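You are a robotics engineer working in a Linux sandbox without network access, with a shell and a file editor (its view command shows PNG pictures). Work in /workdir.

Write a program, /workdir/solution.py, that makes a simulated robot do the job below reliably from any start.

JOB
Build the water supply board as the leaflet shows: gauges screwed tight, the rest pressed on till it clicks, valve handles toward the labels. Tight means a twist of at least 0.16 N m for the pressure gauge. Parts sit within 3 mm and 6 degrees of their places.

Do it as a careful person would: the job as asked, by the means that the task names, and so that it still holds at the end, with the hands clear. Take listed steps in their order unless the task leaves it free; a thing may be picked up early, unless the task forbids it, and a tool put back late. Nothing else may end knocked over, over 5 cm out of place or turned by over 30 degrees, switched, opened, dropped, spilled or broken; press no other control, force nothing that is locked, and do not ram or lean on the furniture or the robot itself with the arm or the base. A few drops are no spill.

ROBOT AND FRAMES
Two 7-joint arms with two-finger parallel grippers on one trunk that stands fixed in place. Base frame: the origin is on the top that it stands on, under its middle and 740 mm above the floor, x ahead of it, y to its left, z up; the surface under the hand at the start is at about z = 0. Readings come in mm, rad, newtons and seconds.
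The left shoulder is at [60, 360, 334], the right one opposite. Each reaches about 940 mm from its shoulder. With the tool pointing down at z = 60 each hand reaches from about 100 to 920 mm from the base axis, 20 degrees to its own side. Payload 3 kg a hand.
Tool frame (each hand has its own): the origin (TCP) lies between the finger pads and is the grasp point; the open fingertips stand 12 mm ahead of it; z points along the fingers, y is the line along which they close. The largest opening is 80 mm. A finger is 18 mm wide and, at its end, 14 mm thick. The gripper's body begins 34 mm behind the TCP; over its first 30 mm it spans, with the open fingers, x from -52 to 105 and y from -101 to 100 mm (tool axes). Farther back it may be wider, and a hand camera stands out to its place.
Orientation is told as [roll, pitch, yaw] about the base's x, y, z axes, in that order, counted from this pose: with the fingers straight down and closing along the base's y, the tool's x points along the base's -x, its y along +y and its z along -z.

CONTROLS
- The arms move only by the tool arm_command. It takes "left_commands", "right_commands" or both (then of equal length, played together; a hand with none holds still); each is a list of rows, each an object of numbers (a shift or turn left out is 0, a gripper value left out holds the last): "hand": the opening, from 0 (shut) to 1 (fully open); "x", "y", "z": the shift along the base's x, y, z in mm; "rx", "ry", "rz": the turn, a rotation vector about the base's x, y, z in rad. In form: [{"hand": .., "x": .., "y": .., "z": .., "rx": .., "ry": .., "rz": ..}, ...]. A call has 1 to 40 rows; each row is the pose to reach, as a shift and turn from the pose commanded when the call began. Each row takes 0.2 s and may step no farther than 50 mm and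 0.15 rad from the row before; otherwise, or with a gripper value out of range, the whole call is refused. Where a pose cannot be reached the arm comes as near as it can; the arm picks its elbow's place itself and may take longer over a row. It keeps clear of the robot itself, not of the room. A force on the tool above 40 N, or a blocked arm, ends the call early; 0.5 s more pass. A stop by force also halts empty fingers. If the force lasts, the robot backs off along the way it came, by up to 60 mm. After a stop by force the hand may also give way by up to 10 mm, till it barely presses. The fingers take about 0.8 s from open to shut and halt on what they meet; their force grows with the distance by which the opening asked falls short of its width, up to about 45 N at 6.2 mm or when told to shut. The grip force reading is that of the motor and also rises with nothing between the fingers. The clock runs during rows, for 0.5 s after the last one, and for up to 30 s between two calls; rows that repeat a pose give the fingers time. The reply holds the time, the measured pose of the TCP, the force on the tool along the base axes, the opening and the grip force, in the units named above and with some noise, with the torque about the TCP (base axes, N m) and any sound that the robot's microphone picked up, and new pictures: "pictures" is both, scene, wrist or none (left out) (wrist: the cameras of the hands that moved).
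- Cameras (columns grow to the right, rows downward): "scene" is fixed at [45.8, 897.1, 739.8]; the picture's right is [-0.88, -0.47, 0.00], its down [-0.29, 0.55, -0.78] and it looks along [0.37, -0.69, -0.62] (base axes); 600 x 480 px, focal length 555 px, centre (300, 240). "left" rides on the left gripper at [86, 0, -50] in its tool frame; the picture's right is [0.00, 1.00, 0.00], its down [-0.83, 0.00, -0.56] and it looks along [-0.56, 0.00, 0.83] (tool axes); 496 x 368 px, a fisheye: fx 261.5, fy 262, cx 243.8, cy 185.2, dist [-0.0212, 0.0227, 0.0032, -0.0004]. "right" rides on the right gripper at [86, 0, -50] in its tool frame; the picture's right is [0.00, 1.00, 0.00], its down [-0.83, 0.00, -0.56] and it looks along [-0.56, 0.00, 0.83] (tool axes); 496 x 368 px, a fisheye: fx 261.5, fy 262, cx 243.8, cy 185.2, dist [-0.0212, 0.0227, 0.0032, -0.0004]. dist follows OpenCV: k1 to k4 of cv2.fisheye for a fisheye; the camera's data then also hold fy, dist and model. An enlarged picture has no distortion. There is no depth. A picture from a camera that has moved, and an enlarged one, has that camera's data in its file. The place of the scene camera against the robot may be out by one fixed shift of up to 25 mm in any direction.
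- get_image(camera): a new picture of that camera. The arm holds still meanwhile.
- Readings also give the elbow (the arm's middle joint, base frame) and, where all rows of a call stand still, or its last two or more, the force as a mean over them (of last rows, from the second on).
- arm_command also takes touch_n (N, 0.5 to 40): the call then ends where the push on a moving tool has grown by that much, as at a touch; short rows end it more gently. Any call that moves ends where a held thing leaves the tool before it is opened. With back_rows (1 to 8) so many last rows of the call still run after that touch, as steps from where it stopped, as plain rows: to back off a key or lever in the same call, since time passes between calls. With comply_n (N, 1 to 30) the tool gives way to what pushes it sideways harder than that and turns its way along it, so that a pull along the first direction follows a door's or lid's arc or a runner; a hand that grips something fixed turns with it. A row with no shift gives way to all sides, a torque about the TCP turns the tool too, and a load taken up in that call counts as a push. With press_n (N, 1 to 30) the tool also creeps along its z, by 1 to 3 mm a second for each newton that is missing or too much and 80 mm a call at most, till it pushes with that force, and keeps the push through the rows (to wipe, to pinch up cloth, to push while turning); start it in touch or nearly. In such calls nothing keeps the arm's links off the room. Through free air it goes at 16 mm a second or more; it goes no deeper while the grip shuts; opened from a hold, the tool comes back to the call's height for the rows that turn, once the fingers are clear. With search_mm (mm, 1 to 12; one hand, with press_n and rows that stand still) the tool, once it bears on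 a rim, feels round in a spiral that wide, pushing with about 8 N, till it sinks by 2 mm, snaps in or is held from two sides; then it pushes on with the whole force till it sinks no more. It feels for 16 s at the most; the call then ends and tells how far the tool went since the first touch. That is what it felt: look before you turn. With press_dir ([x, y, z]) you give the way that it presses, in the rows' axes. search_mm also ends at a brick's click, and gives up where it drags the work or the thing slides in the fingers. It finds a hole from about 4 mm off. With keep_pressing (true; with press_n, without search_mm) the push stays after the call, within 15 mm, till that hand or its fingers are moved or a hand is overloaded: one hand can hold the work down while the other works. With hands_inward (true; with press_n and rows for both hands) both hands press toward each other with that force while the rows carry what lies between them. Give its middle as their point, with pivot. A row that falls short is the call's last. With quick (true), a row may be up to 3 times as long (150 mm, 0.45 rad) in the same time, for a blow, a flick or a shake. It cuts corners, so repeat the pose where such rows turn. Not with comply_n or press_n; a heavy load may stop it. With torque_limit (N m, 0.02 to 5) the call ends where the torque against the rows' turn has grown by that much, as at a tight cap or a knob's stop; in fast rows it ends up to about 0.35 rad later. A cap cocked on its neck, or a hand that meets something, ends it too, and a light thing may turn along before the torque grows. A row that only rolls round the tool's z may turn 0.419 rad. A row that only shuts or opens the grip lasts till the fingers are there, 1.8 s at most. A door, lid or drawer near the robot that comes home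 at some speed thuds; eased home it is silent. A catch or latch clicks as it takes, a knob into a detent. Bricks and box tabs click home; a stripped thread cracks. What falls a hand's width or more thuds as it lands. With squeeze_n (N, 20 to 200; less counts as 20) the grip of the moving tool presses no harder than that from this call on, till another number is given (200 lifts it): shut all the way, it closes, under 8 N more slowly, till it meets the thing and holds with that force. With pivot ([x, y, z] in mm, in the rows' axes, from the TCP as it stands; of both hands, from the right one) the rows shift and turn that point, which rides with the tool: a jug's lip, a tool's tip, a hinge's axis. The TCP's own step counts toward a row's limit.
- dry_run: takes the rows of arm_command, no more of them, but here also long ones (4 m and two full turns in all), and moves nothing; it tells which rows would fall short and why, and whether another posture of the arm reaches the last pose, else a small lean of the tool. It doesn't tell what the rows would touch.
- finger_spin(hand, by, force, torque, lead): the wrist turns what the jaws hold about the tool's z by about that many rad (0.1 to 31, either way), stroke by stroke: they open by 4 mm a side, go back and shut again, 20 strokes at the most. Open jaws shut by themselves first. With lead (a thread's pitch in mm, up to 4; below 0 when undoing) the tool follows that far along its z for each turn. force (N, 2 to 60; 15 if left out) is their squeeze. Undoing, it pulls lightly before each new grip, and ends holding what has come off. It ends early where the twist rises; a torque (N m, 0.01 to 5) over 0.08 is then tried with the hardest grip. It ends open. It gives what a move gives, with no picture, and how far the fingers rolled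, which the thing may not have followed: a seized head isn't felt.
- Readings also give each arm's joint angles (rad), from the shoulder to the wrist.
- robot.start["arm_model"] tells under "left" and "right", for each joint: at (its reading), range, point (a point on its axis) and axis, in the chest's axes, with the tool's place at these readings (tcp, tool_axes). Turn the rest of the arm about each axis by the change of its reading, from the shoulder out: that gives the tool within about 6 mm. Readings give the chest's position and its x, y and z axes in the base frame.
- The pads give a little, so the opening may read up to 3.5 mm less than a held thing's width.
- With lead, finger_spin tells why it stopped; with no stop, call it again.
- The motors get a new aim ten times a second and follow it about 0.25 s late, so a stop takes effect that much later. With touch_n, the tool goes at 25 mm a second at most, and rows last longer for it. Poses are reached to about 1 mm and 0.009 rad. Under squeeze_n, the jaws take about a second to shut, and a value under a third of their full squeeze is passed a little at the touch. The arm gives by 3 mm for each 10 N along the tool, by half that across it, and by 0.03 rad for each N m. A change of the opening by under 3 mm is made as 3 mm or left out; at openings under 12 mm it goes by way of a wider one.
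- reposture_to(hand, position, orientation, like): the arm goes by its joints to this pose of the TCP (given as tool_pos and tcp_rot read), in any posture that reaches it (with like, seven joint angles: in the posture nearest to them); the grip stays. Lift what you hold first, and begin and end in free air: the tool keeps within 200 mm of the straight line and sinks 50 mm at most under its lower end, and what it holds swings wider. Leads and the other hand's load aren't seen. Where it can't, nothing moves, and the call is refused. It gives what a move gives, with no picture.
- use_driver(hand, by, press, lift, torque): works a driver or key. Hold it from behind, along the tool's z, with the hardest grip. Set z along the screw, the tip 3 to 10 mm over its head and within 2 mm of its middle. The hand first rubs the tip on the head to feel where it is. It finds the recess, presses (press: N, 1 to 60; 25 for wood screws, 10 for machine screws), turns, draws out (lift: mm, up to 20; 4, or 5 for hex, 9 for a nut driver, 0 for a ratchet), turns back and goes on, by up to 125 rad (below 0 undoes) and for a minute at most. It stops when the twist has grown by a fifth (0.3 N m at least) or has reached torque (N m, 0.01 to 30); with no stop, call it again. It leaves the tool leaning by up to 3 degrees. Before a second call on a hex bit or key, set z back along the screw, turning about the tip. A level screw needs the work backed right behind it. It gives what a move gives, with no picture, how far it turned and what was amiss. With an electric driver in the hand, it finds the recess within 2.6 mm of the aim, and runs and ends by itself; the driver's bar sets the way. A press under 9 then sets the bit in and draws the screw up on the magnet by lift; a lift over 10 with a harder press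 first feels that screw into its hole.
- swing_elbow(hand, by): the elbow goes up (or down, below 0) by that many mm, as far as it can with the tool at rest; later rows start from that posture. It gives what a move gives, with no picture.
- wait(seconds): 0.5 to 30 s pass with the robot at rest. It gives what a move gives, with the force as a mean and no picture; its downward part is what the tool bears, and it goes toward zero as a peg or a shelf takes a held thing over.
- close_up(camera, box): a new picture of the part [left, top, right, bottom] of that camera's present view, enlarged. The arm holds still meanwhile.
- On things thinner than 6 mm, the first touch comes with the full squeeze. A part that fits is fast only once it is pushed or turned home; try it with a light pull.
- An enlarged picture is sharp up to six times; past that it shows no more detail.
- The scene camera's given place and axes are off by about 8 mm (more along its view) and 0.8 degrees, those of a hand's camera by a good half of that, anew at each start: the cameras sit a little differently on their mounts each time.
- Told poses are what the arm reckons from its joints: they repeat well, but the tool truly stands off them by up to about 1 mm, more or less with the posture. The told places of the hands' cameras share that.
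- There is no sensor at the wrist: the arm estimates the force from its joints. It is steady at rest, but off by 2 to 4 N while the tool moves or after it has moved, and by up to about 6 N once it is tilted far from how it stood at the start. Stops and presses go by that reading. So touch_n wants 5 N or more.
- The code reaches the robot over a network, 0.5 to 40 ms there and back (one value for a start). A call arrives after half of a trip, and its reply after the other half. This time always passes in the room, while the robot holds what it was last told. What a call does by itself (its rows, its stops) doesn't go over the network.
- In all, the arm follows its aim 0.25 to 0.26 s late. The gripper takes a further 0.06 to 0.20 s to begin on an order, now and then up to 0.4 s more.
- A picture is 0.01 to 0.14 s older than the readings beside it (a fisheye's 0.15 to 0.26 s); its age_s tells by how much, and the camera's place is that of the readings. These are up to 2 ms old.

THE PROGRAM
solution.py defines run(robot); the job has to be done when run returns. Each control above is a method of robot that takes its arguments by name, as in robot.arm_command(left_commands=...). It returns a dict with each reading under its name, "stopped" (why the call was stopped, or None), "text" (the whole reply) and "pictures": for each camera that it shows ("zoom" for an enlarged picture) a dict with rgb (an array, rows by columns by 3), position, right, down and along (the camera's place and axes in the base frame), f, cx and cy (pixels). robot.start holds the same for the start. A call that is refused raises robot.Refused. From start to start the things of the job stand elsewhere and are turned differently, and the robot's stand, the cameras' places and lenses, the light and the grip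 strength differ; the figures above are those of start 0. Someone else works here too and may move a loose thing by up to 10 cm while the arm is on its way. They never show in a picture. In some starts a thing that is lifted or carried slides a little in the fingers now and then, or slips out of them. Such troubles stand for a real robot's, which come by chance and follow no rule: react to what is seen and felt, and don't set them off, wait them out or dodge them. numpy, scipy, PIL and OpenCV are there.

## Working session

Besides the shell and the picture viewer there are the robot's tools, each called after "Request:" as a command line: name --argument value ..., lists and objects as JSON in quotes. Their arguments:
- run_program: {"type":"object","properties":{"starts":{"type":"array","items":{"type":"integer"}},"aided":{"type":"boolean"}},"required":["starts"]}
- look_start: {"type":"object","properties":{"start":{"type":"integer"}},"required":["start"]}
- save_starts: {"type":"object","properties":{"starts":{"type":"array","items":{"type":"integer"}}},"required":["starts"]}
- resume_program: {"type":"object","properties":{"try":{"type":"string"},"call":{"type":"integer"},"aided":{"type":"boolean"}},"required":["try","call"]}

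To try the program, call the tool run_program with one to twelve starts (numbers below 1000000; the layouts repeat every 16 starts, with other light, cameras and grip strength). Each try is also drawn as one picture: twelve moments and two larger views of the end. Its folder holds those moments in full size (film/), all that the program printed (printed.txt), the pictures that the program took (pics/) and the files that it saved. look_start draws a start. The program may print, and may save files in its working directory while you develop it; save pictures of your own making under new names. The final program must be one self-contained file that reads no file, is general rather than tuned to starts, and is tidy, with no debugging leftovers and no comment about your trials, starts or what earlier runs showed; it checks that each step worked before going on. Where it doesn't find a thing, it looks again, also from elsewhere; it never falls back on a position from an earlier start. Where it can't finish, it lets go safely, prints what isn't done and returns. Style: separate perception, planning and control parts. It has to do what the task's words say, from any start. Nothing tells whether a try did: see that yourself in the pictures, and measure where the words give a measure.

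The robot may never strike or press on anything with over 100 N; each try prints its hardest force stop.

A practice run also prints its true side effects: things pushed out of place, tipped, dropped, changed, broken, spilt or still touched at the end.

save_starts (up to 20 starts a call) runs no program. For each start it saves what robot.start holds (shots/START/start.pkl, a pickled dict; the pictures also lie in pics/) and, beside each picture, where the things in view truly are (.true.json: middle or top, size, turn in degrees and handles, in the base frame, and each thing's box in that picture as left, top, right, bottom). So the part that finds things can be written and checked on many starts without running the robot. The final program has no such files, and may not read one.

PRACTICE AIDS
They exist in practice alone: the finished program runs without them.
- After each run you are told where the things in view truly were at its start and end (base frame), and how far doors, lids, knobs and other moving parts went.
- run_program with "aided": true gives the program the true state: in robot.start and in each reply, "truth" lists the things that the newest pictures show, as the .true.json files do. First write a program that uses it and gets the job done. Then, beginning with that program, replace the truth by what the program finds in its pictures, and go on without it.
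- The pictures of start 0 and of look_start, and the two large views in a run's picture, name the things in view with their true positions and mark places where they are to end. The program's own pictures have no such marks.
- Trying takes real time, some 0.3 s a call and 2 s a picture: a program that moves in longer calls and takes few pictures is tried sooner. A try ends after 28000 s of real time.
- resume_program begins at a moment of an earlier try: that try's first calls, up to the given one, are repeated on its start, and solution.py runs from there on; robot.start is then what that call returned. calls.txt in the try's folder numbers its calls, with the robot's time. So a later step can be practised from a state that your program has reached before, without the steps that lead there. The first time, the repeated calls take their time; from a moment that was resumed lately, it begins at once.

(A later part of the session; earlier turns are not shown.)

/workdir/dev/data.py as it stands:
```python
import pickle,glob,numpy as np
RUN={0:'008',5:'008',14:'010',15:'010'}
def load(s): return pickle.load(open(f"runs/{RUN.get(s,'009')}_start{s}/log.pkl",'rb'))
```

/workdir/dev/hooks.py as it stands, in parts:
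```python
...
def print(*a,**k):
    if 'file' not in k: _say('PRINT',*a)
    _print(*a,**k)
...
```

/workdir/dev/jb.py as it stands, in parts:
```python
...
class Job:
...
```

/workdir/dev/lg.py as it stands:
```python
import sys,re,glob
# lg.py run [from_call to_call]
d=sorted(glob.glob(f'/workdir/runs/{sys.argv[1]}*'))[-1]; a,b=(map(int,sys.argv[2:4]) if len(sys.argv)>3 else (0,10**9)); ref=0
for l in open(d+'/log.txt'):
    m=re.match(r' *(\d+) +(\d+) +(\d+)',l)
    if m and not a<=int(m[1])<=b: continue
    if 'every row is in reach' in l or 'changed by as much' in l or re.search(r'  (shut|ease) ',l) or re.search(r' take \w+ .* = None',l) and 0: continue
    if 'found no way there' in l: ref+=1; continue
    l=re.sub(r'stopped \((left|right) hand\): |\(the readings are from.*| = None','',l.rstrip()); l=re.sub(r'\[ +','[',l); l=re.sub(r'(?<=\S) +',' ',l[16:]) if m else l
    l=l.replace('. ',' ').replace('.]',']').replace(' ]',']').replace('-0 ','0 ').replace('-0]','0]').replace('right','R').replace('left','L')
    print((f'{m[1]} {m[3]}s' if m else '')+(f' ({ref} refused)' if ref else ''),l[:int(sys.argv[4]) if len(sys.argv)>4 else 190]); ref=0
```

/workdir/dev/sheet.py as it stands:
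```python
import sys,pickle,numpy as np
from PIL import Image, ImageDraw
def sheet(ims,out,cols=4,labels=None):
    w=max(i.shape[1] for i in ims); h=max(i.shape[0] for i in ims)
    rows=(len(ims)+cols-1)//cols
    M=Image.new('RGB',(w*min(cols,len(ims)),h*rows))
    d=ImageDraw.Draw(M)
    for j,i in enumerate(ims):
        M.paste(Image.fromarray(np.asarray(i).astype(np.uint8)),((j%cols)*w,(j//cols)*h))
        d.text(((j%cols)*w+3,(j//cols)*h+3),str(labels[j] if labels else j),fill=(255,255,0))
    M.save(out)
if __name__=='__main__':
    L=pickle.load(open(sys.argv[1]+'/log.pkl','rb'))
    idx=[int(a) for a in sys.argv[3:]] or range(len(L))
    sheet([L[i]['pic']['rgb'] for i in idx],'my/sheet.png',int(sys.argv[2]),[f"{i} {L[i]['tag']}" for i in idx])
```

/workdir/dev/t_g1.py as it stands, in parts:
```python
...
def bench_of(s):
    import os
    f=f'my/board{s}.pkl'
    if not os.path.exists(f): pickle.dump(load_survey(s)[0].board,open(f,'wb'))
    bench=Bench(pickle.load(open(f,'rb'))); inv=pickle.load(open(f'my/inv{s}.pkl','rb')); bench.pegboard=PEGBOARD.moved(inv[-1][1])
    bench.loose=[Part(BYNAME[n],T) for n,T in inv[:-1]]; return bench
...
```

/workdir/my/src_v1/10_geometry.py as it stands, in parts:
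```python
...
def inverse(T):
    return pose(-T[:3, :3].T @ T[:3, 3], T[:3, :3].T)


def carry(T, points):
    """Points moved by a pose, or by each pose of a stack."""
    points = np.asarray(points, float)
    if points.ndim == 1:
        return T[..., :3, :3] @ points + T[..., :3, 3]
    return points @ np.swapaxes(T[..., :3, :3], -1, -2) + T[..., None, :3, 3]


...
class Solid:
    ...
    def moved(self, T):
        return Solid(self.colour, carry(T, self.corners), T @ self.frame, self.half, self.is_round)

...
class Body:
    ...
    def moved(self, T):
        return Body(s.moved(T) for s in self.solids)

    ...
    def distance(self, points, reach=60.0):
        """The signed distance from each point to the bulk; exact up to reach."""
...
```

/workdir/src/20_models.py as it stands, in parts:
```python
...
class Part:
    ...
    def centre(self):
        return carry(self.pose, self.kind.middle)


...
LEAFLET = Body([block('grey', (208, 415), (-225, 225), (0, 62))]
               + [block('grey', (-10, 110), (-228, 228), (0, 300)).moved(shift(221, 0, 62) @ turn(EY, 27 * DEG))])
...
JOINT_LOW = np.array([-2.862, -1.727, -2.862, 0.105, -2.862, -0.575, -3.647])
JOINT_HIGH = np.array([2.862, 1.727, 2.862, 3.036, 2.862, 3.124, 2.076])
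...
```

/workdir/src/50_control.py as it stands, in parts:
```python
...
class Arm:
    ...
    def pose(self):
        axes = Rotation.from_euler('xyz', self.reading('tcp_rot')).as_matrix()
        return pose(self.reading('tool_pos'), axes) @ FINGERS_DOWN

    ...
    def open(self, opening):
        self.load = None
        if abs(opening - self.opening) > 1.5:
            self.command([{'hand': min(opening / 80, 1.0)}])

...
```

```bash
cd /workdir; python dev/lg.py 026 700 2500 150 | grep -v "travel failed" | cut -c1-150 | head -270
```

```text
711 861s      check_grip L R = ( True) side w24+12 at[7.5 0 7.5] m9.3 err[1.4 0.9 -1.9] tilt 52/51 #27 s0.61 d[1.2 0.7 -2] r[0 0 0]
713 866s       feel R [408.4 207.5 172.4]t52 = 0.57 at [408.2 207.2 172.8] F[-0.2 0.5 0.3] w35.8
714 868s      take R end stop UP w24+12 at[0 0 24] m10.0 [408.4 207.5 172.4]t52 at [408.4 207.3 173.1] F[1.2 0.9 1.7] w23.4
725 894s    set_on R end stop on stub 2 of the red header
726 895s      check_grip R = ( True) UP w24+12 at[1.5 0 23.5] m10.0 err[-0.5 0.8 -1] tilt 0/1 #28 s0.98 d[-1.3 0.8 0.5] r[0 0 0]
726 895s     sight_seat R end stop on stub 2 of the red header = [383.6 -116.9 72.1]t0 off[-2.1 0.3 0] #29 s0.72 d[-2.1 0.3 0] r[0 0 0]
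729 904s     feel R [384.9 -117.7 93.6]t0 = 2.24 at [386 -117.1 95.5] F[4.2 0.5 2.5] w23.4
729 904s    push_home R end stop on stub 2 of the red header [383.6 -116.9 72.1]t0 2
730 908s      [arm_command] heard: snap
730 908s     press R 22 2 at [386.6 -117.3 94.4] F[-1.5 -3.3 21.9] w23.4
735 913s    inspect R end stop on stub 2 of the red header [383.6 -116.9 72.1]t0 = (0.22 0.00) err[-2.4 0.1 -0.4] tilt 0/0 #30 s0.94 d[0.3 -0.2 0.2] r
736 914s   fit end stop on stub 4 of the red header
736 914s    fetch end stop on stub 4 of the red header
736 915s     examine <end stop [88, -1, 12] t90> L
749 933s     = <end stop [87, -1, 12] t90> err[-2.3 -1.1 -0.1] tilt 90/90 c0.54
749 933s     pick_up
760 944s      recheck L <end stop [87, -1, 12] t90> err[-1.8 0.6 -0.1] tilt 90/90 #31 s0.57 d[0.4 1.7 0] r[0 0 -0.4]
762 946s       feel L [96 -7.4 17.9]t30 = 0.54 at [95.8 -6.9 18.1] F[0.5 0 0.7] w36.2
763 947s      take L end stop side w24+12 at[6.1 0 3.5] m4.9 [96 -7.4 17.9]t30 at [95.8 -6.9 18.1] F[0.5 -0.2 0.9] w23.7
764 950s     hand_over L
774 964s      check_grip L R = ( True) side w24+12 at[6.9 -0.5 6.9] m4.9 err[0.7 0.9 -1.7] tilt 60/60 #32 s0.69 d[1.9 1.7 -2.5] r[0 0 0]
776 969s       feel R [409.3 208.2 171.6]t60 = 0.73 at [408.8 208.5 171.2] F[-0.4 -0.5 -0.5] w36.2
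777 970s      take R end stop UP w24+12 at[0 0 24] m10.0 [409.3 208.2 171.6]t60 at [409.7 209.3 172] F[0.6 0.8 2] w23.7
788 989s    set_on R end stop on stub 4 of the red header
789 990s      check_grip R = ( True) UP w24+12 at[1.4 1 23.4] m10.0 err[0.1 1.8 -1] tilt 0/0 #33 s0.93 d[-1.6 0.8 0.6] r[0 0 0]
789 990s     sight_seat R end stop on stub 4 of the red header = [384.2 -236 72.1]t0 off[-1.3 1.2 0] #34 s0.59 d[-1.3 1.2 0] r[0 0 0]
792 996s     feel R [385.8 -236.7 93.5]t0 = 10.95 at [387.4 -236.3 104.3] F[2.8 0.8 -1.6] w23.7
795 999s      check_grip R = ( True) UP w24+12 at[1.8 0.8 23.2] m10.0 err[-0.5 1.7 -1.5] tilt 0/2 #35 s0.95 d[0 0.4 0.1] r[0 0 0]
795 999s     sight_seat R end stop on stub 4 of the red header = [384 -236.1 72.1]t0 off[-1.5 1.1 0] #36 s0.58 d[-1.5 1.1 0] r[0 0 0]
798 1004s     feel R [385.6 -237.2 93.4]t0 = 21.63 at [385.4 -237.1 115] F[0.5 -0.4 -0.4] w23.7
799 1013s      [arm_command] stopped: stopped in row 5 (R hand): it sank and bears again, or is held from two sides; the commanded pose is now the mea
799 1013s     press R 12 1 search_mm=5 at [387.7 -236.5 94.6] F[-0.5 0.9 1.7] w23.7
800 1014s     feel R [387.7 -236.5 93.4]t1 = 1.23 at [387.7 -236.5 94.6] F[-1.4 0.2 3.7] w23.7
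800 1014s    push_home R end stop on stub 4 of the red header [384 -236.1 72.1]t0 3
803 1017s    inspect R end stop on stub 4 of the red header [384 -236.1 72.1]t0 = (0.63 0.00) err[-2 0.9 -0.4] tilt 0/0 #37 s0.88 d[0.1 -0.1 0.6] r[0 
804 1018s   fit end stop on stub 2 of the blue header
804 1018s    fetch end stop on stub 2 of the blue header
804 1019s     examine <end stop [623, 231, 14] t100> L
815 1036s     = <end stop [620, 230, 12] t93> err[-0.6 -0.1 0.4] tilt 93/90 c0.82
815 1036s     pick_up
824 1046s      recheck L <end stop [620, 230, 12] t93> err[-0.7 0 0.3] tilt 93/90 #38 s0.74 d[-0.2 0.1 -0.1] r[0 0 1.4]
826 1048s       feel L [622 235.6 19.4]t12 = 0.98 at [622.6 235.3 18.7] F[1 -1.2 2] w36.2
827 1049s      take L end stop side w24+12 at[6.8 0 9.2] m8.5 [622 235.6 19.4]t12 at [622.6 235.3 18.8] F[0.9 -1 2.1] w23.4
828 1051s     hand_over L
839 1067s      check_grip L R = ( True) side w24+12 at[7 0.1 13.1] m8.5 err[2 1.3 -3.1] tilt 52/49 #39 s0.59 d[2.6 1.4 -2.6] r[0 0 0]
841 1071s       feel R [410.2 208 172.1]t52 = 0.33 at [409.9 208.1 172] F[0.2 0 0.1] w35.8
842 1073s      take R end stop UP w24+12 at[0 0 24] m10.0 [410.2 208 172.1]t52 at [409.7 208 172.5] F[0.4 -0.1 2.1] w24.3
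853 1094s    set_on R end stop on stub 2 of the blue header
854 1095s      check_grip R = ( True) UP w24+12 at[1.5 0.3 22.5] m10.0 err[-1.1 1.1 -1.3] tilt 0/1 #40 s0.90 d[-1.4 0.5 1.5] r[0 0 0]
854 1095s     sight_seat R end stop on stub 2 of the blue header = [271 -115.4 72.1]t0 off[-2.7 1.6 0] #41 s0.71 d[-2.7 1.6 0] r[0 0 0]
857 1099s     feel R [272.4 -115.9 92.7]t0 = 22.37 at [273.5 -115.7 115] F[1.2 -0.7 -0.6] w24.0
858 1104s      [arm_command] stopped: stopped in row 5 (R hand): it sank and bears again, or is held from two sides; the commanded pose is now the mea
858 1104s     press R 12 1 search_mm=5 at [274.5 -116.4 93.7] F[1.5 -0.4 2.4] w24.0
859 1105s     feel R [274.5 -116.4 92.7]t0 = 1.05 at [274.5 -116.4 93.7] F[-0.6 -0.9 6.1] w24.0
859 1105s    push_home R end stop on stub 2 of the blue header [271 -115.4 72.1]t0 4
863 1108s    inspect R end stop on stub 2 of the blue header [271 -115.4 72.1]t0 = (-0.40 0.00) err[-3 1.6 -0.4] tilt 0/0 #42 s0.30 d[0.1 -0.1 -0.4] r
864 1109s   fit gauge on the red header
864 1109s    fetch gauge on the red header
864 1111s     examine <gauge [457, -267, 22] t0> R
871 1126s     = <gauge [458, -266, 22] t0> err[1.2 -1.1 0.1] tilt 0/0 c0.63
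871 1126s     pick_up
877 1134s      recheck R <gauge [458, -266, 22] t0> err[-1.6 0.9 0.2] tilt 0/0 #43 s0.68 d[-2.7 2 0.1] r[0 0 -1.8]
879 1137s       feel R [455.4 -264.1 35.1]t0 = 0.41 at [455.1 -264.3 35] F[-1.6 0 1] w60.2
880 1138s      take R gauge UP w48+12 at[0 0 35] m20.6 [455.4 -264.1 35.1]t0 at [455.1 -264.4 35.1] F[-1.3 0.2 1] w47.4
884 1146s    set_on R gauge on the red header
885 1146s      check_grip R = ( True) UP w48+12 at[-2 -1.1 35.8] m20.6 err[-0.2 0.8 -0.8] tilt 0/1 #44 s0.73 d[0.1 2.3 -0.8] r[0 0 0]
885 1147s     sight_seat R gauge on the red header = [383.5 12 66.6]t0 off[-2.5 -0.8 0] #45 s0.75 d[-2.5 -0.8 0] r[0 0 0]
887 1149s      check_grip R = ( True) UP w48+12 at[-1.9 -1.2 36] m20.6 err[-0.8 0.7 -0.9] tilt 0/1 #46 s0.74 d[-0.1 0 -0.2] r[0 0 0]
887 1149s     sight_seat R gauge on the red header = [383.3 12.2 66.6]t0 off[-2.6 -0.6 0] #47 s0.75 d[-2.6 -0.6 0] r[0 0 0]
890 1153s     feel R [383.3 9.9 100.6]t0 = 10.73 at [383.3 9.2 111.3] F[-1.2 -0.7 0.6] w47.4
890 1153s    screw_in R [383.3 12.2 66.6]t0
891 1156s     press R 8 1.60 at [383.4 9.4 111.3] F[-2.3 -2.2 6.2] w47.4
896 1160s     press R 8 1.60 at [383.7 12.3 89.1] F[-0.5 -1.1 0] w0.0
897 1161s      [finger_spin] stopped: the jaws are shut, and hold nothing stops so far: 1, the hardest at 40 N | fingers rolled: 0.0 | strokes: 0 | st
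898 1162s      [finger_spin] stopped: the jaws are shut, and hold nothing stops so far: 1, the hardest at 40 N | fingers rolled: 0.0 | strokes: 0 | st
899 1163s      [finger_spin] stopped: the jaws are shut, and hold nothing stops so far: 1, the hardest at 40 N | fingers rolled: 0.0 | strokes: 0 | st
900 1164s      [finger_spin] stopped: the jaws are shut, and hold nothing stops so far: 1, the hardest at 40 N | fingers rolled: 0.0 | strokes: 0 | st
900 1164s     screw R 0.30 = False at [383.7 12.3 89.2] F[-0.6 -1.1 0] w0.0
902 1166s    inspect R gauge on the red header [383.3 12.2 66.6]t0 err[63.3 48.2 48.7] tilt 0/180 #48 s0.04 d[0 0 0.8] r[0 0 0]
902 1166s   fit gauge on the red header !! the gauge on the red header did not stay in its place
902 1166s   PRINT Setback: the gauge on the red header did not stay in its place.
903 1167s   survey [383.3 12.2 66.6]
943 1228s   <gauge [518, 312, 24] t90> <red valve [371, 359, 17] t93> <blue valve [206, 370, 15] t94> <gauge [320, -36, 40] t180> <blue valve [476, 56
943 1228s   fit gauge on the red header
943 1228s    fetch gauge on the red header
943 1231s     examine <gauge [320, -36, 40] t180> L
953 1254s     = <gauge [320, -36, 40] t180> err[-0.3 -0.3 -0.3] tilt 180/180 c0.58
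953 1254s     pick_up
964 1269s      recheck R <gauge [320, -36, 40] t180> err[-2.3 0.5 -0.4] tilt 180/180 #49 s0.72 d[-2 0.8 -0.1] r[0 0 -0.8]
966 1271s       feel R [317.7 -35.5 38.1]t0 = 0.83 at [317.5 -35.2 37.4] F[-0.7 -1.2 0.8] w60.2
967 1273s      take R gauge side w48+12 at[0 0 23.5] m9.1 [317.7 -35.5 38.1]t0 at [317.4 -35.2 37.4] F[-0.6 -1 0.8] w46.7
968 1275s     hand_over R
982 1296s      check_grip R L = ( True) side w48+12 at[2.3 -1.6 22.5] m9.1 err[0.7 1.9 0.4] tilt 90/90 #50 s0.58 d[-0.2 0.9 2.8] r[0 0 0]
984 1300s       feel L [407.6 296.9 262.4]t90 = 0.71 at [407.9 296.3 262.5] F[-1 -0.3 3.7] w60.2
985 1302s      take L gauge UP w48+12 at[0 0 35] m10.0 [407.6 296.9 262.4]t90 at [407.9 296.4 262.5] F[-1 -0.4 3.8] w46.7
996 1323s    set_on L gauge on the red header
997 1324s      check_grip L = ( True) UP w48+12 at[-0.5 -0.9 36.6] m10.0 err[0.8 0.2 -0.5] tilt 0/1 #51 s0.64 d[1.1 0 -1.6] r[0 0 0]
997 1324s     sight_seat L gauge on the red header = [383.1 12.4 66.6]t0 off[-2.8 -0.4 0] #52 s0.71 d[-2.8 -0.4 0] r[0 0 0]
999 1326s      check_grip L = ( True) UP w48+12 at[-0.9 -1.1 36.9] m10.0 err[0.8 -0.4 -0.3] tilt 0/0 #53 s0.63 d[0.3 -0.2 -0.3] r[0 0 0]
999 1326s     sight_seat L gauge on the red header = [382.9 12.4 66.6]t0 off[-3 -0.4 0] #54 s0.73 d[-3 -0.4 0] r[0 0 0]
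1002 1331s     feel L [381.5 12.6 101.5]t0 = 11.02 at [380.9 12 112.5] F[0.1 -0.2 1.3] w46.7
1002 1331s    screw_in L [382.9 12.4 66.6]t0
1003 1333s     press L 8 1.60 at [381.1 11.9 112.5] F[-1.2 1.2 6.8] w46.7
1008 1338s     press L 8 1.60 at [382.9 12.7 89.1] F[0.7 -1.1 0.7] w0.0
1009 1340s      [finger_spin] stopped: the jaws are shut, and hold nothing stops so far: 1, the hardest at 40 N | fingers rolled: 0.0 | strokes: 0 | s
1010 1341s      [finger_spin] stopped: the jaws are shut, and hold nothing stops so far: 1, the hardest at 40 N | fingers rolled: 0.0 | strokes: 0 | s
1011 1342s      [finger_spin] stopped: the jaws are shut, and hold nothing stops so far: 1, the hardest at 40 N | fingers rolled: 0.0 | strokes: 0 | s
1012 1343s      [finger_spin] stopped: the jaws are shut, and hold nothing stops so far: 1, the hardest at 40 N | fingers rolled: 0.0 | strokes: 0 | s
1012 1343s     screw L 0.30 = False at [382.9 12.8 89.1] F[0.7 -1 0.6] w0.0
1014 1345s    inspect L gauge on the red header [382.9 12.4 66.6]t0 err[-87.1 -3.6 58.7] tilt 0/153 #55 s0.08 d[0 0.1 11.3] r[0 0 0]
1014 1345s   fit gauge on the red header !! the gauge on the red header did not stay in its place
1014 1345s   PRINT Setback: the gauge on the red header did not stay in its place.
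1015 1346s   survey [382.9 12.4 66.6]
1075 1431s   <red valve [371, 359, 17] t93> <blue valve [206, 370, 15] t94> <blue valve [482, 61, 19] t109> <gauge [470, 16, 29] t157> <red valve [313
1075 1431s   fit gauge on the red header
1075 1431s    fetch gauge on the red header
1075 1433s     examine <gauge [470, 16, 29] t157> L
1084 1464s     = <gauge [470, 16, 29] t156> err[-0.1 -0.3 -0.6] tilt 156/153 c0.48
1084 1464s     pick_up
1089 1472s      recheck L <gauge [470, 16, 29] t156> err[0.1 0.7 -0.6] tilt 156/153 #56 s0.56 d[0.2 1.1 0] r[0 0 -7.7]
1091 1475s       feel L [466.3 13.8 37.5]t27 = 0.79 at [466.8 13.4 37] F[-0.8 -2 1.4] w60.2
1092 1477s      take L gauge side w48+12 at[6.1 -3.5 15.9] m2.5 [466.3 13.8 37.5]t27 at [466.8 13.4 37.1] F[-0.8 -1.9 1.5] w46.7
1093 1479s     hand_over L
1106 1499s      check_grip L R = ( True) side w48+12 at[6.4 -3.6 17] m2.5 err[0 -0.7 -1.1] tilt 67/63 #57 s0.56 d[0.8 0.4 -0.7] r[0 0 0]
1108 1505s       feel R [407.6 206.4 174]t67 = 0.69 at [407.8 207 174.1] F[-0.8 -0.1 1] w59.8
1109 1506s      take R gauge UP w48+12 at[0 0 35] m10.0 [407.6 206.4 174]t67 at [408 207.1 175.1] F[-0.5 -0.3 4] w48.0
1120 1524s    set_on R gauge on the red header
1121 1525s      check_grip R = ( True) UP w48+12 at[3 1.2 34.8] m10.0 err[-1 1.5 0.3] tilt 0/5 #58 s0.45 d[-1.2 3 0.2] r[0 0 0]
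1121 1525s     sight_seat R gauge on the red header = [383.7 14.5 66.6]t0 off[-2.2 1.7 0] #59 s0.51 d[-2.2 1.7 0] r[0 0 0]
1124 1529s     feel R [384.9 11.5 99.5]t0 = 7.63 at [384.9 11.6 107.1] F[-1.8 -0.4 0.9] w47.7
1124 1529s    screw_in R [383.7 14.5 66.6]t0
1125 1532s     press R 8 1.60 at [385 11.7 106.9] F[-3.1 -1.7 8] w47.7
1131 1539s     press R 8 1.60 at [383.7 14.3 107.8] F[-3.7 -4.2 9.9] w47.0
1132 1589s      [finger_spin] stops so far: 1, the hardest at 40 N | fingers rolled: 12.008 | strokes: 5
1133 1626s      [finger_spin] stopped: the twist at the wrist rose to the torque asked for stops so far: 1, the hardest at 40 N | fingers rolled: 6.56
1133 1626s     screw R 0.30 = True at [386 12.7 103.6] F[-0.6 -0.8 0.4] w71.4
1135 1628s    inspect R gauge on the red header [383.7 14.5 66.6]t0 = (0.40 0.00) err[-2.3 1.5 -0.3] tilt 0/0 #60 s0.77 d[0.3 -0.6 0.4] r[0 0 0]
1136 1629s   fit gauge on the blue header
1136 1629s    fetch gauge on the blue header
1136 1634s     examine <gauge [517, 312, 24] t90> R
1145 1648s     = <gauge [518, 312, 24] t90> err[1.6 0.4 -0.2] tilt 90/91 c0.65
1145 1648s     pick_up
1154 1665s      recheck R <gauge [518, 312, 24] t90> err[-0.8 1.2 -0.4] tilt 90/91 #61 s0.53 d[-2.5 0.8 -0.2] r[0 0 0]
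1156 1668s       feel R [512.6 313.2 29.6]t30 = 0.93 at [512.9 313.1 30.5] F[-0.8 -0.2 0.6] w60.2
1157 1670s      take R gauge side w48+12 at[6.1 0 19.5] m5.7 [512.6 313.2 29.6]t30 at [513 313.1 30.4] F[-0.6 0 0.8] w46.7
1158 1672s     hand_over R
1169 1689s      check_grip R L = ( True) side w48+12 at[7.4 0.6 18.6] m5.7 err[-0.6 0.1 -1.4] tilt 60/61 #62 s0.81 d[-0.6 1.4 -0.7] r[0 0 0]
1171 1694s       feel L [406.3 386.3 174]t60 = 0.52 at [406.4 386 173.6] F[0.1 -1.3 2] w59.5
1172 1697s      take L gauge UP w48+12 at[0 0 35] m10.0 [406.3 386.3 174]t60 at [406.3 385.8 174.1] F[0.3 -1.8 3.1] w47.0
1183 1718s    set_on L gauge on the blue header
1184 1719s      check_grip L = ( True) UP w48+12 at[-0.6 -2.1 34.8] m10.0 err[-0.1 -2 -0.8] tilt 0/1 #63 s0.52 d[-0.6 -2.1 0.2] r[0 0 0]
1184 1720s     sight_seat L gauge on the blue header = [271.5 13.2 66.6]t0 off[-2.4 0.2 0] #64 s0.65 d[-2.4 0.2 0] r[0 0 0]
1186 1722s      check_grip L = ( True) UP w48+12 at[-0.9 -2.2 34.6] m10.0 err[-0.2 -2.5 -0.8] tilt 0/1 #65 s0.51 d[-0.2 -0.1 0.2] r[0 0 0]
1186 1722s     sight_seat L gauge on the blue header = [271.5 13.2 66.6]t0 off[-2.5 0.2 0] #66 s0.66 d[-2.5 0.2 0] r[0 0 0]
1189 1727s     feel L [272.3 15.3 99.3]t0 = 10.94 at [272.9 15.1 110.2] F[0 -0.8 0.4] w47.0
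1189 1727s    screw_in L [271.5 13.2 66.6]t0
1190 1730s     press L 8 1.60 at [272.6 15 110.2] F[-0.4 -0.8 5] w47.0
1195 1738s     press L 8 1.60 at [273.8 13.3 110.5] F[5 7.7 18.3] w46.7
1196 1777s      [finger_spin] stops so far: 1, the hardest at 40 N | fingers rolled: 12.008 | strokes: 5
1197 1812s      [finger_spin] stopped: the twist at the wrist rose to the torque asked for stops so far: 1, the hardest at 40 N | fingers rolled: 6.31
1197 1812s     screw L 0.30 = True at [273.4 12.9 105.7] F[1 -1.1 -0.7] w71.0
1199 1815s    inspect L gauge on the blue header [271.5 13.2 66.6]t0 = (-1.38 0.00) err[-2.5 0.2 -0.3] tilt 0/0 #67 s0.81 d[0.5 -0.3 -1.4] r[0 0 0]
1200 1816s   clear_board
1200 1818s   fit red valve on stub 1 of the red header
1200 1818s    fetch red valve on stub 1 of the red header
1200 1821s     examine <red valve [313, 287, 24] t94> R
1214 1839s     = <red valve [314, 288, 24] t94> err[0.7 -0.2 0.1] tilt 94/94 c0.75
1214 1839s     pick_up
1223 1852s      recheck R <red valve [314, 288, 24] t94> err[-0.6 1.1 -0.1] tilt 94/94 #68 s0.65 d[-1.2 1.2 -0.1] r[0 0 0.8]
1225 1854s       feel R [289 278 27.3]t4 = 0.66 at [289.3 278.4 27.7] F[-0.9 0 -0.1] w36.2
1226 1855s      take R red valve side w24+12 at[0.9 3.4 14] m11.0 [289 278 27.3]t4 at [289.6 278.1 27.5] F[-0.3 -0.8 0.2] w23.4
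1227 1857s     hand_over R
1237 1872s      check_grip R L = ( True) side w24+12 at[0 3.6 14] m11.0 err[-0.5 -1.2 -1] tilt 70/69 #69 s0.70 d[-0.8 0.5 0.1] r[0.4 0.8 0.3]
1239 1876s       feel L [406.4 207.1 174.6]t70 = 0.94 at [405.8 206.6 174.1] F[-0.9 -0.2 1.7] w33.0
1240 1877s      take L red valve UP w21+12 at[0 0 58] m9.7 [406.4 207.1 174.6]t70 at [406.4 206.8 174.8] F[-0.6 0 3.1] w23.4
1249 1888s    set_on L red valve on stub 1 of the red header
1250 1888s      check_grip L = ( True) UP w21+12 at[0.7 1.1 60.3] m9.7 err[1 0.9 -3.3] tilt 0/1 #70 s0.80 d[0.7 1.1 -2.3] r[0 0 0.7]
1250 1889s     sight_seat L red valve on stub 1 of the red header = [383.5 -56.9 72.1]t0 off[-2.4 0.3 0] #71 s0.61 d[-2.3 0.3 0] r[0 0 0]
1252 1890s      check_grip L = ( True) UP w21+12 at[0.6 0.9 59.7] m9.7 err[0.1 0.1 -2.7] tilt 0/1 #72 s0.79 d[-0.2 -0.2 0.6] r[0 0 0.2]
1252 1890s     sight_seat L red valve on stub 1 of the red header = [383.2 -57.6 72.1]t0 off[-2.6 -0.4 0] #73 s0.60 d[-2.6 -0.4 0] r[0 0 0]
1255 1894s     feel L [382.6 -58.5 129.8]t0 = 21.28 at [383 -59.2 151.1] F[0.1 0 0.3] w23.4
1256 1899s      [arm_command] stopped: stopped in row 5 (L hand): it sank and bears again, or is held from two sides; the commanded pose is now the me
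1256 1899s     press L 12 1 search_mm=5 at [385.5 -58.2 130.4] F[0.7 0.6 1.2] w23.4
1257 1900s     feel L [385.5 -58.2 129.8]t0 = 0.58 at [385.6 -58.1 130.4] F[0.6 0.2 0.8] w23.4
1257 1900s    push_home L red valve on stub 1 of the red header [383.2 -57.6 72.1]t0 5
1258 1903s     press L 22 2 at [385.8 -58.3 130] F[-4.3 6.1 20.4] w23.4
1264 1909s     feel L [383.2 -57.6 159.1]t0 = 4.48 at [383.5 -57.6 163.6] F[-0.5 -0.4 2] w0.0
1265 1912s      [arm_command] heard: snap
1265 1912s     press L 30 2 at [384.2 -58.6 162.7] F[-4.5 6.7 28.6] w0.0
1271 1916s    inspect L red valve on stub 1 of the red header [383.2 -57.6 72.1]t0 = (0.75 0.02) err[-2.6 -0.6 0.1] tilt 0/0 #74 s0.82 d[0.2 -0.3 0.8]
1272 1917s   fit red valve on stub 3 of the red header
1272 1917s    fetch red valve on stub 3 of the red header
1272 1919s     examine <red valve [374, 359, 17] t91> R
1284 1936s     = <red valve [374, 359, 17] t94> err[1.2 1 0.1] tilt 94/94 c0.68
1284 1936s     pick_up
1289 1941s      recheck R <red valve [374, 359, 17] t94> err[-1.2 2.4 -0.1] tilt 94/94 #75 s0.55 d[-2.3 1.5 -0.1] r[0 0 -0.9]
1291 1944s       feel R [352.1 377.2 18]t4 = 0.64 at [352.6 377 18.4] F[-2.1 -0.9 0.3] w35.8
1292 1945s      take R red valve side w24+12 at[1.8 -3 14] m11.1 [352.1 377.2 18]t4 at [352.6 377 18.3] F[-2.1 -0.8 0.4] w23.7
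1293 1947s     hand_over R
1303 1960s      check_grip R L = ( True) side w24+12 at[3.1 -2.9 12.6] m11.1 err[-1.5 -0.7 0.4] tilt 70/70 #76 s0.70 d[-1.2 1.5 -0.1] r[0 1.3 0.4]
1305 1964s       feel L [406.5 386.5 174.5]t70 = 0.36 at [406.7 386.3 174.3] F[-0.3 -0.3 2.9] w33.0
1306 1965s      take L red valve UP w21+12 at[0 0 58] m9.8 [406.5 386.5 174.5]t70 at [406.9 386.4 174.2] F[0.8 0.1 2.6] w23.0
1316 1979s    set_on L red valve on stub 3 of the red header
1317 1980s      check_grip L = ( True) UP w21+12 at[-0.8 0.1 63.6] m9.8 err[0.4 -0.2 -1.7] tilt 6/6 #77 s0.83 d[2.6 -0.4 -6] r[-1.6 -5.9 -4.5]
1317 1980s     sight_seat L red valve on stub 3 of the red header = [382.8 -177.3 72.1]t0 off[-2.8 -0.1 0] #78 s0.52 d[-2.8 -0.1 0] r[0 0 0]
1319 1982s      check_grip L = ( True) UP w21+12 at[-0.3 0.1 64.7] m9.8 err[0.6 -0.7 -2.8] tilt 0/1 #79 s0.86 d[0.5 -0.1 -1.1] r[0 0 0.2]
1319 1982s     sight_seat L red valve on stub 3 of the red header = [382.9 -177.4 72.1]t0 off[-2.7 -0.3 0] #80 s0.50 d[-2.7 -0.3 0] r[0 0 0]
1322 1986s     feel L [383.2 -177.5 134.8]t6 = 21.18 at [382.8 -178.3 156] F[0.7 -0.4 -0.4] w22.7
1323 1994s      [arm_command] stopped: stopped in row 5 (L hand): it sank and bears again, or is held from two sides; the commanded pose is now the me
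1323 1994s     press L 12 1 search_mm=5 at [385.9 -177 135.6] F[0.8 -1.6 1.8] w22.7
1324 1995s     feel L [385.9 -177 134.8]t6 = 0.67 at [386 -177 135.5] F[0.8 -1.4 2.9] w22.7
1324 1995s    push_home L red valve on stub 3 of the red header [382.9 -177.4 72.1]t0 6
1325 1998s      [arm_command] heard: snap
1325 1998s     press L 22 2 at [386.7 -177.2 134] F[-1.5 4.6 20] w22.7
1331 2004s    inspect L red valve on stub 3 of the red header [382.9 -177.4 72.1]t0 = (2.47 -0.01) err[-2.9 -0.4 0.1] tilt 0/0 #81 s0.76 d[0.1 0.4 2.5
1332 2005s   fit blue valve on stub 1 of the blue header
1332 2005s    fetch blue valve on stub 1 of the blue header
1332 2008s     examine <blue valve [483, 62, 19] t109> L
1339 2022s     = <blue valve [482, 61, 19] t109> err[-1.3 -0.6 0.9] tilt 109/107 c0.67
1339 2022s     pick_up
1345 2031s      recheck L <blue valve [482, 61, 19] t109> err[-1.8 0.4 0.8] tilt 109/107 #82 s0.62 d[-0.5 1.2 -0.1] r[0 0 -1]
1347 2034s       feel L [458.4 71.3 29.6]t26 = 0.80 at [457.8 71.4 29.2] F[1.6 -0.1 1.2] w36.2
1348 2035s      take L blue valve side w24+12 at[1.7 2.9 13.1] m5.8 [458.4 71.3 29.6]t26 at [457.7 71.3 29.2] F[1.3 -0.3 1.4] w23.7
1349 2037s     hand_over L
1362 2057s      check_grip L R = ( True) side w24+12 at[1.3 3.2 13.6] m5.8 err[1.7 1.5 -2.4] tilt 52/51 #83 s0.72 d[0.5 -0.2 -0.4] r[1 0.6 -0.8]
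1364 2062s       feel R [408.3 206.6 174.3]t52 = 0.77 at [408.5 206.7 173.6] F[-0.5 0 1.1] w32.6
1365 2063s      take R blue valve UP w21+12 at[0 0 58] m9.7 [408.3 206.6 174.3]t52 at [408.6 206.8 174] F[0.3 0.8 2.7] w23.7
1376 2078s    set_on R blue valve on stub 1 of the blue header
1377 2079s      check_grip R = ( True) UP w21+12 at[0.6 1.2 58.1] m9.7 err[1.8 0.9 -2.5] tilt 0/2 #84 s0.82 d[0.6 1.2 -0.1] r[0 0 0.1]
1377 2079s     sight_seat R blue valve on stub 1 of the blue header = [272.5 -54.4 72.1]t0 off[-1.3 2.6 0] #85 s0.62 d[-1.3 2.6 0] r[0 0 0]
1380 2083s     feel R [271.8 -55.6 128.2]t0 = 21.09 at [272.1 -55.2 149.3] F[-1.3 -1.5 0] w23.7
1381 2089s      [arm_command] stopped: stopped in row 5 (R hand): it sank and bears again, or is held from two sides; the commanded pose is now the me
1381 2089s     press R 12 1 search_mm=5 at [274.3 -57.1 127.1] F[-0.8 0 0.8] w23.7
1382 2089s     feel R [274.3 -57.1 128.2]t0 = 1.11 at [274.3 -57.1 127.1] F[-0.8 0.2 -2.1] w23.7
1382 2089s    push_home R blue valve on stub 1 of the blue header [272.5 -54.4 72.1]t0 7
1385 2092s    inspect R blue valve on stub 1 of the blue header [272.5 -54.4 72.1]t0 = (-0.15 -0.01) err[-1.3 2.6 0.1] tilt 0/0 #86 s0.73 d[0.1 0.3 -0
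1386 2092s   fit blue valve on stub 3 of the blue header
1386 2092s    fetch blue valve on stub 3 of the blue header
1386 2095s     examine <blue valve [407, 246, 24] t94> R
1394 2106s     = <blue valve [406, 247, 24] t94> err[-0.8 1 0.1] tilt 94/94 c0.82
1394 2106s     pick_up
1399 2112s      recheck R <blue valve [406, 247, 24] t94> err[0.8 -1.2 -0.1] tilt 94/94 #87 s0.66 d[1.6 -2.3 -0.1] r[0 0 0.2]
1401 2114s       feel R [433.2 239.9 27.3]t4 = 0.63 at [433 240.4 27.6] F[-0.9 -0.7 0.8] w35.5
1402 2115s      take R blue valve side w24+12 at[0.9 3.4 14] m11.0 [433.2 239.9 27.3]t4 at [433.1 240.3 27.5] F[-0.6 -1.3 1] w23.4
1403 2118s     hand_over R
1413 2133s      check_grip R L = ( True) side w24+12 at[0.4 4.5 13.4] m11.0 err[-0.1 0.2 -1.3] tilt 45/45 #88 s0.72 d[-0.9 0.9 0] r[0 1.5 1.5]
1415 2138s       feel L [406.5 386 174.6]t45 = 0.69 at [407.2 386 174.6] F[0.6 -0.8 1.4] w32.6
1416 2139s      take L blue valve UP w21+12 at[0 0 58] m9.7 [406.5 386 174.6]t45 at [407.1 386 174.4] F[0.8 -1.2 1.1] w23.4
1426 2158s    set_on L blue valve on stub 3 of the blue header
1427 2159s      check_grip L = ( True) UP w21+12 at[0 0.5 60.2] m9.7 err[0.7 0.9 -3] tilt 0/1 #89 s0.88 d[0 0.5 -2.2] r[0 0 -0.1]
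1427 2159s     sight_seat L blue valve on stub 3 of the blue header = [271.5 -175.8 72.1]t0 off[-2.1 1.2 0] #90 s0.57 d[-2.1 1.2 0] r[0 0 0]
1430 2163s     feel L [271.5 -176.2 130.4]t0 = 21.04 at [271 -176.6 151.4] F[-0.7 -1.2 0.2] w23.4
1431 2170s      [arm_command] stopped: stopped in row 5 (L hand): it sank and bears again, or is held from two sides; the commanded pose is now the me
1431 2170s     press L 12 1 search_mm=5 at [273.1 -177.6 131] F[0.8 -0.6 2.3] w23.4
1432 2170s     feel L [273.1 -177.6 130.4]t0 = 0.64 at [273.1 -177.5 131] F[0.7 -0.6 1.7] w23.4
1432 2170s    push_home L blue valve on stub 3 of the blue header [271.5 -175.8 72.1]t0 8
1433 2174s     press L 22 2 at [273.5 -178 129.9] F[-1.4 4.6 20.5] w23.4
1440 2180s     feel L [271.5 -175.8 159.1]t0 = 4.51 at [271.6 -175.2 163.6] F[-0.7 -0.2 0.1] w0.0
1441 2183s      [arm_command] heard: snap
1441 2183s     press L 30 2 at [271.9 -176.7 162.5] F[-4.8 10.7 31.6] w0.0
1448 2189s    inspect L blue valve on stub 3 of the blue header [271.5 -175.8 72.1]t0 = (-1.64 0.02) err[-2.3 1.3 0.1] tilt 0/0 #91 s0.41 d[0.5 -0.6 -
1449 2190s   fit blue valve on stub 4 of the blue header
1449 2190s    fetch blue valve on stub 4 of the blue header
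1449 2196s     examine <blue valve [206, 370, 15] t94> L
1460 2212s     = <blue valve [207, 370, 15] t94> err[-0.8 0.2 0.1] tilt 94/94 c0.67
1460 2212s     pick_up
1460 2217s     make_room <blue valve [207, 370, 15] t94>
1460 2218s      pick_up
1467 2232s       [reposture_to] stopped: the force on the tool passed its limit at 44 N 
1467 2232s      pick_up !! the R arm was stopped: the force on the tool passed its limit at 44 N 
```

```bash
cd /workdir; export OMP_NUM_THREADS=1 OPENBLAS_NUM_THREADS=1; cat dev/lib.py; cat > dev/t_r2.py <<'E'
exec(open('/workdir/dev/jb.py').read())
np.set_printoptions(precision=2,suppress=True,linewidth=200)
J=Job(sys.argv[1]); ok=[];bad=[]
for n,c,a,r in J.calls:
    if c=='reposture_to':
        q=np.array(a['like']); m=np.minimum(q-JOINT_LOW,JOINT_HIGH-q)
        if r is None: bad.append((m.min(),m.argmin(),n,q))
        else:
            got=np.array(r[a['hand']+'_joint angles']); ok.append((m.min(),m.argmin(),n,q,np.abs(got-q).max(),got-q))
print(len(ok),len(bad))
print('accepted nearest to the limit'); [print(round(o[0],3),*o[1:4],round(o[4],2)) for o in sorted(ok,key=lambda o:o[0])[:14]]
print('refused furthest'); [print(round(o[0],3),*o[1:]) for o in sorted(bad,key=lambda o:-o[0])[:22]]
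print('landed elsewhere'); [print(o[2],o[3],o[5]) for o in sorted(ok,key=lambda o:-o[4])[:12]]
print(np.percentile([o[4] for o in ok],[50,90,97]))
E
python dev/t_r2.py 026
```

```text
import glob,sys,pickle,time
sys.path.insert(0,'/workdir/dev')
for _f in sorted(glob.glob('/workdir/src/*.py')): exec(compile(open(_f).read(),_f,'exec'))
from data import load
from sheet import sheet
np.set_printoptions(precision=2,suppress=True,linewidth=160)
def overlay(view,bodies,crop=None,size=400,others=None,gamma=.75,edges=True):
    """crop=(centre,half) in mm"""
    if crop is None: lo=np.zeros(2); k=size/view.size.max()
    else:
        r=crop[1]/view.grain(crop[0]); lo=view.project(np.array(crop[0],float))-r; k=size/(2*r)
    im=cv2.warpAffine(view.rgb,np.array([[k,0,-lo[0]*k],[0,k,-lo[1]*k]]),(size,size),flags=cv2.INTER_CUBIC)
    im=np.ascontiguousarray((255*(im/255.)**gamma).astype(np.uint8))
    for b in bodies:
        try: P=outline_points(b,others or NOTHING,view,max(.5,4*view.grain(b.centres.mean(0))/k))[0]
        except ValueError: continue
        for u,v in (view.project(P)-lo)*k: cv2.circle(im,(int(u*16),int(v*16)),12,(0,255,0),-1,shift=4)
    return im
KINDS={'hot ball valve':VALVES['red'],'cold ball valve':VALVES['blue'],'brass end stop':STOP,'pressure gauge':GAUGE,'hot water header':HEADERS['red'],'cold water header':HEADERS['blue']}
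def cover_of(state):
    b=NOTHING
    for h in HANDS:
        q=np.array(state[h+'_joint angles']); T=pose(state[h+'_tool_pos'],Rotation.from_euler('xyz',state[h+'_tcp_rot']).as_matrix())@FINGERS_DOWN
        b=b+arm_body(h,q)+hand_body(state[h+'_grip_width']).moved(T)
    return b
def tool_of(e):
    st,h=e['state'],e['cam']; return pose(st[h+'_tool_pos'],Rotation.from_euler('xyz',st[h+'_tcp_rot']).as_matrix())@FINGERS_DOWN
def tilt_of(T): return angle_between(T[:3,2],UP)/DEGTraceback (most recent call last):
  File "/workdir/dev/t_r2.py", line 4, in <module>
    for n,c,a,r in J.calls:
                   ^^^^^^^
TypeError: 'NoneType' object is not iterable
```

```bash
cd /workdir; cat dev/r2.py | head -60; grep -n "fingers rolled\|finger_spin" runs/026_start4/log.txt | head -3 | cut -c1-500; ls my | head -50
```

```text
def _run(robot):
    crew=Crew(robot); snaps=_pk.load(open('/workdir/runs/026_start4/snaps.pkl','rb')); n=snaps[0]
    for arm in crew.arms.values(): arm.move(shift(z=max(0.0, 430 - arm.pose[2, 3])) @ arm.pose)
    n=[x for x in snaps if x['n']==1449][0]
    b=crew.bench=Bench(n['board']); by={x.name:x for x in KINDS_OF_PART}; b.loose=[Part(by[a],T) for a,T in n['loose']]; b.fitted={PLACES[i]:Part(PLACES[i].kind,T) for i,T in n['fitted'].items()}
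    for arm in crew.arms.values(): crew.park(arm); arm.open(36)
    part=b.loose[0]; part.pose=pose(np.array([207.2,370.2,15.1])-part.centre)@part.pose
    arm=crew.arms['right']; goals=[]
    for pk in itertools.islice(plan_picks(part,b.obstacles([part])),30):
        if pk.hand=='right' and all(joint_distance(pk.way.posture,g)>.3 for g in goals): goals.append(pk.way.posture)
    for goal in goals[:10]:
        route=crew.space(arm).route(arm.joints,goal,arm.chance); _say(route)
        try:
            for q in route: _say(arm.swing(q),arm.joints-q,arm.reading('force'))
        except Setback as e:
            _say(e,arm.joints,arm.pose[:3,3],arm.reading('force'))
            robot.get_image(camera='scene'); robot.get_image(camera='right'); robot.get_image(camera='left')
        crew.park(arm)
364: 897  1238  1161     [finger_spin] stopped: the jaws are shut, and hold nothing stops so far: 1, the hardest at 40 N | fingers rolled: 0.0 | strokes: 0 | stopped: the jaws are shut, and hold nothing
365: 898  1241  1162     [finger_spin] stopped: the jaws are shut, and hold nothing stops so far: 1, the hardest at 40 N | fingers rolled: 0.0 | strokes: 0 | stopped: the jaws are shut, and hold nothing
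366: 899  1243  1163     [finger_spin] stopped: the jaws are shut, and hold nothing stops so far: 1, the hardest at 40 N | fingers rolled: 0.0 | strokes: 0 | stopped: the jaws are shut, and hold nothing
R.pkl
a.txt
b.txt
board0.pkl
board1.pkl
board10.pkl
board2.pkl
board3.pkl
board4.pkl
board5.pkl
board6.pkl
board7.pkl
board8.pkl
brd.png
c1.png
cal.pkl
cal16.pkl
cal2.py
calviews.pkl
ga.txt
gb.txt
inv0.pkl
inv1.pkl
inv10.pkl
inv11.pkl
inv12.pkl
inv13.pkl
inv14.pkl
inv15.pkl
inv2.pkl
inv3.pkl
inv4.pkl
inv5.pkl
inv6.pkl
inv7.pkl
inv8.pkl
inv9.pkl
leaf.png
m0.png
m1.png
m2.png
m3.png
new_plan.py
o.png
s0.png
sheet.png
src_v1
t.py
truths.py
```

```bash
cd /workdir; export OMP_NUM_THREADS=1 OPENBLAS_NUM_THREADS=1; time python dev/t_g2.py 0,523,184 2,454,5 2,456,67 7,466,187; python - <<'E'
import sys; sys.argv=['x']; __name__='x'
exec(open('/workdir/dev/t_g1.py').read())
for s in range(16):
    b=bench_of(s); print(s,b.board[:2,3].round(),[ (p.kind.name[-5:],carry(inverse(b.board),p.centre).round().astype(int).tolist(),p.pose[:3,2].round(1).tolist()) for p in b.loose if LEAFLET.moved(b.board).distance(p.centre[None],200)[0]<50])
E
```

```text
0 end stop (523, 184) axis [ 0.31  0.95 -0.  ] near [121, 187]
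    (0,) free 0 serve 0 l {} r {} 
    (-20, 20) free 0 serve 0 l {} r {} 
    (-35, 35) free 0 serve 0 l {} r {} 
2 end stop (454, 5) axis [-0.32 -0.94 -0.13] near [61, 145]
    (0,) free 0 serve 0 l {} r {} 
    (-20, 20) free 0 serve 0 l {} r {} 
    (-35, 35) free 0 serve 0 l {} r {} 
2 end stop (456, 67) axis [-0.42 -0.9  -0.08] near [61, 122]
    (0,) free 0 serve 0 l {} r {} 
    (-20, 20) free 0 serve 0 l {} r {} 
    (-35, 35) free 6 serve 0 l {'ok': 6} r {'ok': 6} 
7 end stop (466, 187) axis [-0.69  0.72 -0.03] near [67, 88]
    (0,) free 0 serve 0 l {} r {} 
    (-20, 20) free 2 serve 0 l {'ok': 2} r {'ok': 2} 
    (-35, 35) free 0 serve 0 l {} r {} 
0 [330.  -5.] [(' stop', [192, 189, 11], [0.3, 1.0, -0.0])]
1 [ 330. -104.] []
2 [ 280. -155.] [(' stop', [174, 160, 13], [-0.3, -0.9, -0.1]), (' stop', [176, 221, 12], [-0.4, -0.9, -0.1])]
3 [ 330. -105.] []
4 [ 329. -105.] []
5 [330.  95.] [(' stop', [325, 265, 13], [0.1, 1.0, -0.1])]
6 [ 330. -105.] []
7 [330.  -5.] [('valve', [229, 257, 14], [-1.0, -0.1, -0.1])]
8 [330.  45.] [(' stop', [187, 171, 12], [-0.3, -0.9, -0.0])]
9 [ 330. -104.] [(' stop', [181, 98, 12], [-0.3, 1.0, -0.0])]
10 [ 280. -155.] [('valve', [315, 266, 15], [1.0, -0.0, -0.1])]
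11 [329.  -5.] [(' stop', [193, 207, 12], [-0.0, -1.0, 0.0])]
12 [330.  95.] [('valve', [158, 219, 15], [0.7, 0.7, -0.1])]
13 [ 330. -105.] []
14 [ 330. -105.] [(' stop', [188, 168, 12], [0.1, 1.0, -0.0]), ('gauge', [258, 267, 22], [-0.0, 0.0, 1.0])]
15 [330. -55.] []
real	0m12.500s
user	0m11.953s
sys	0m0.369s
```

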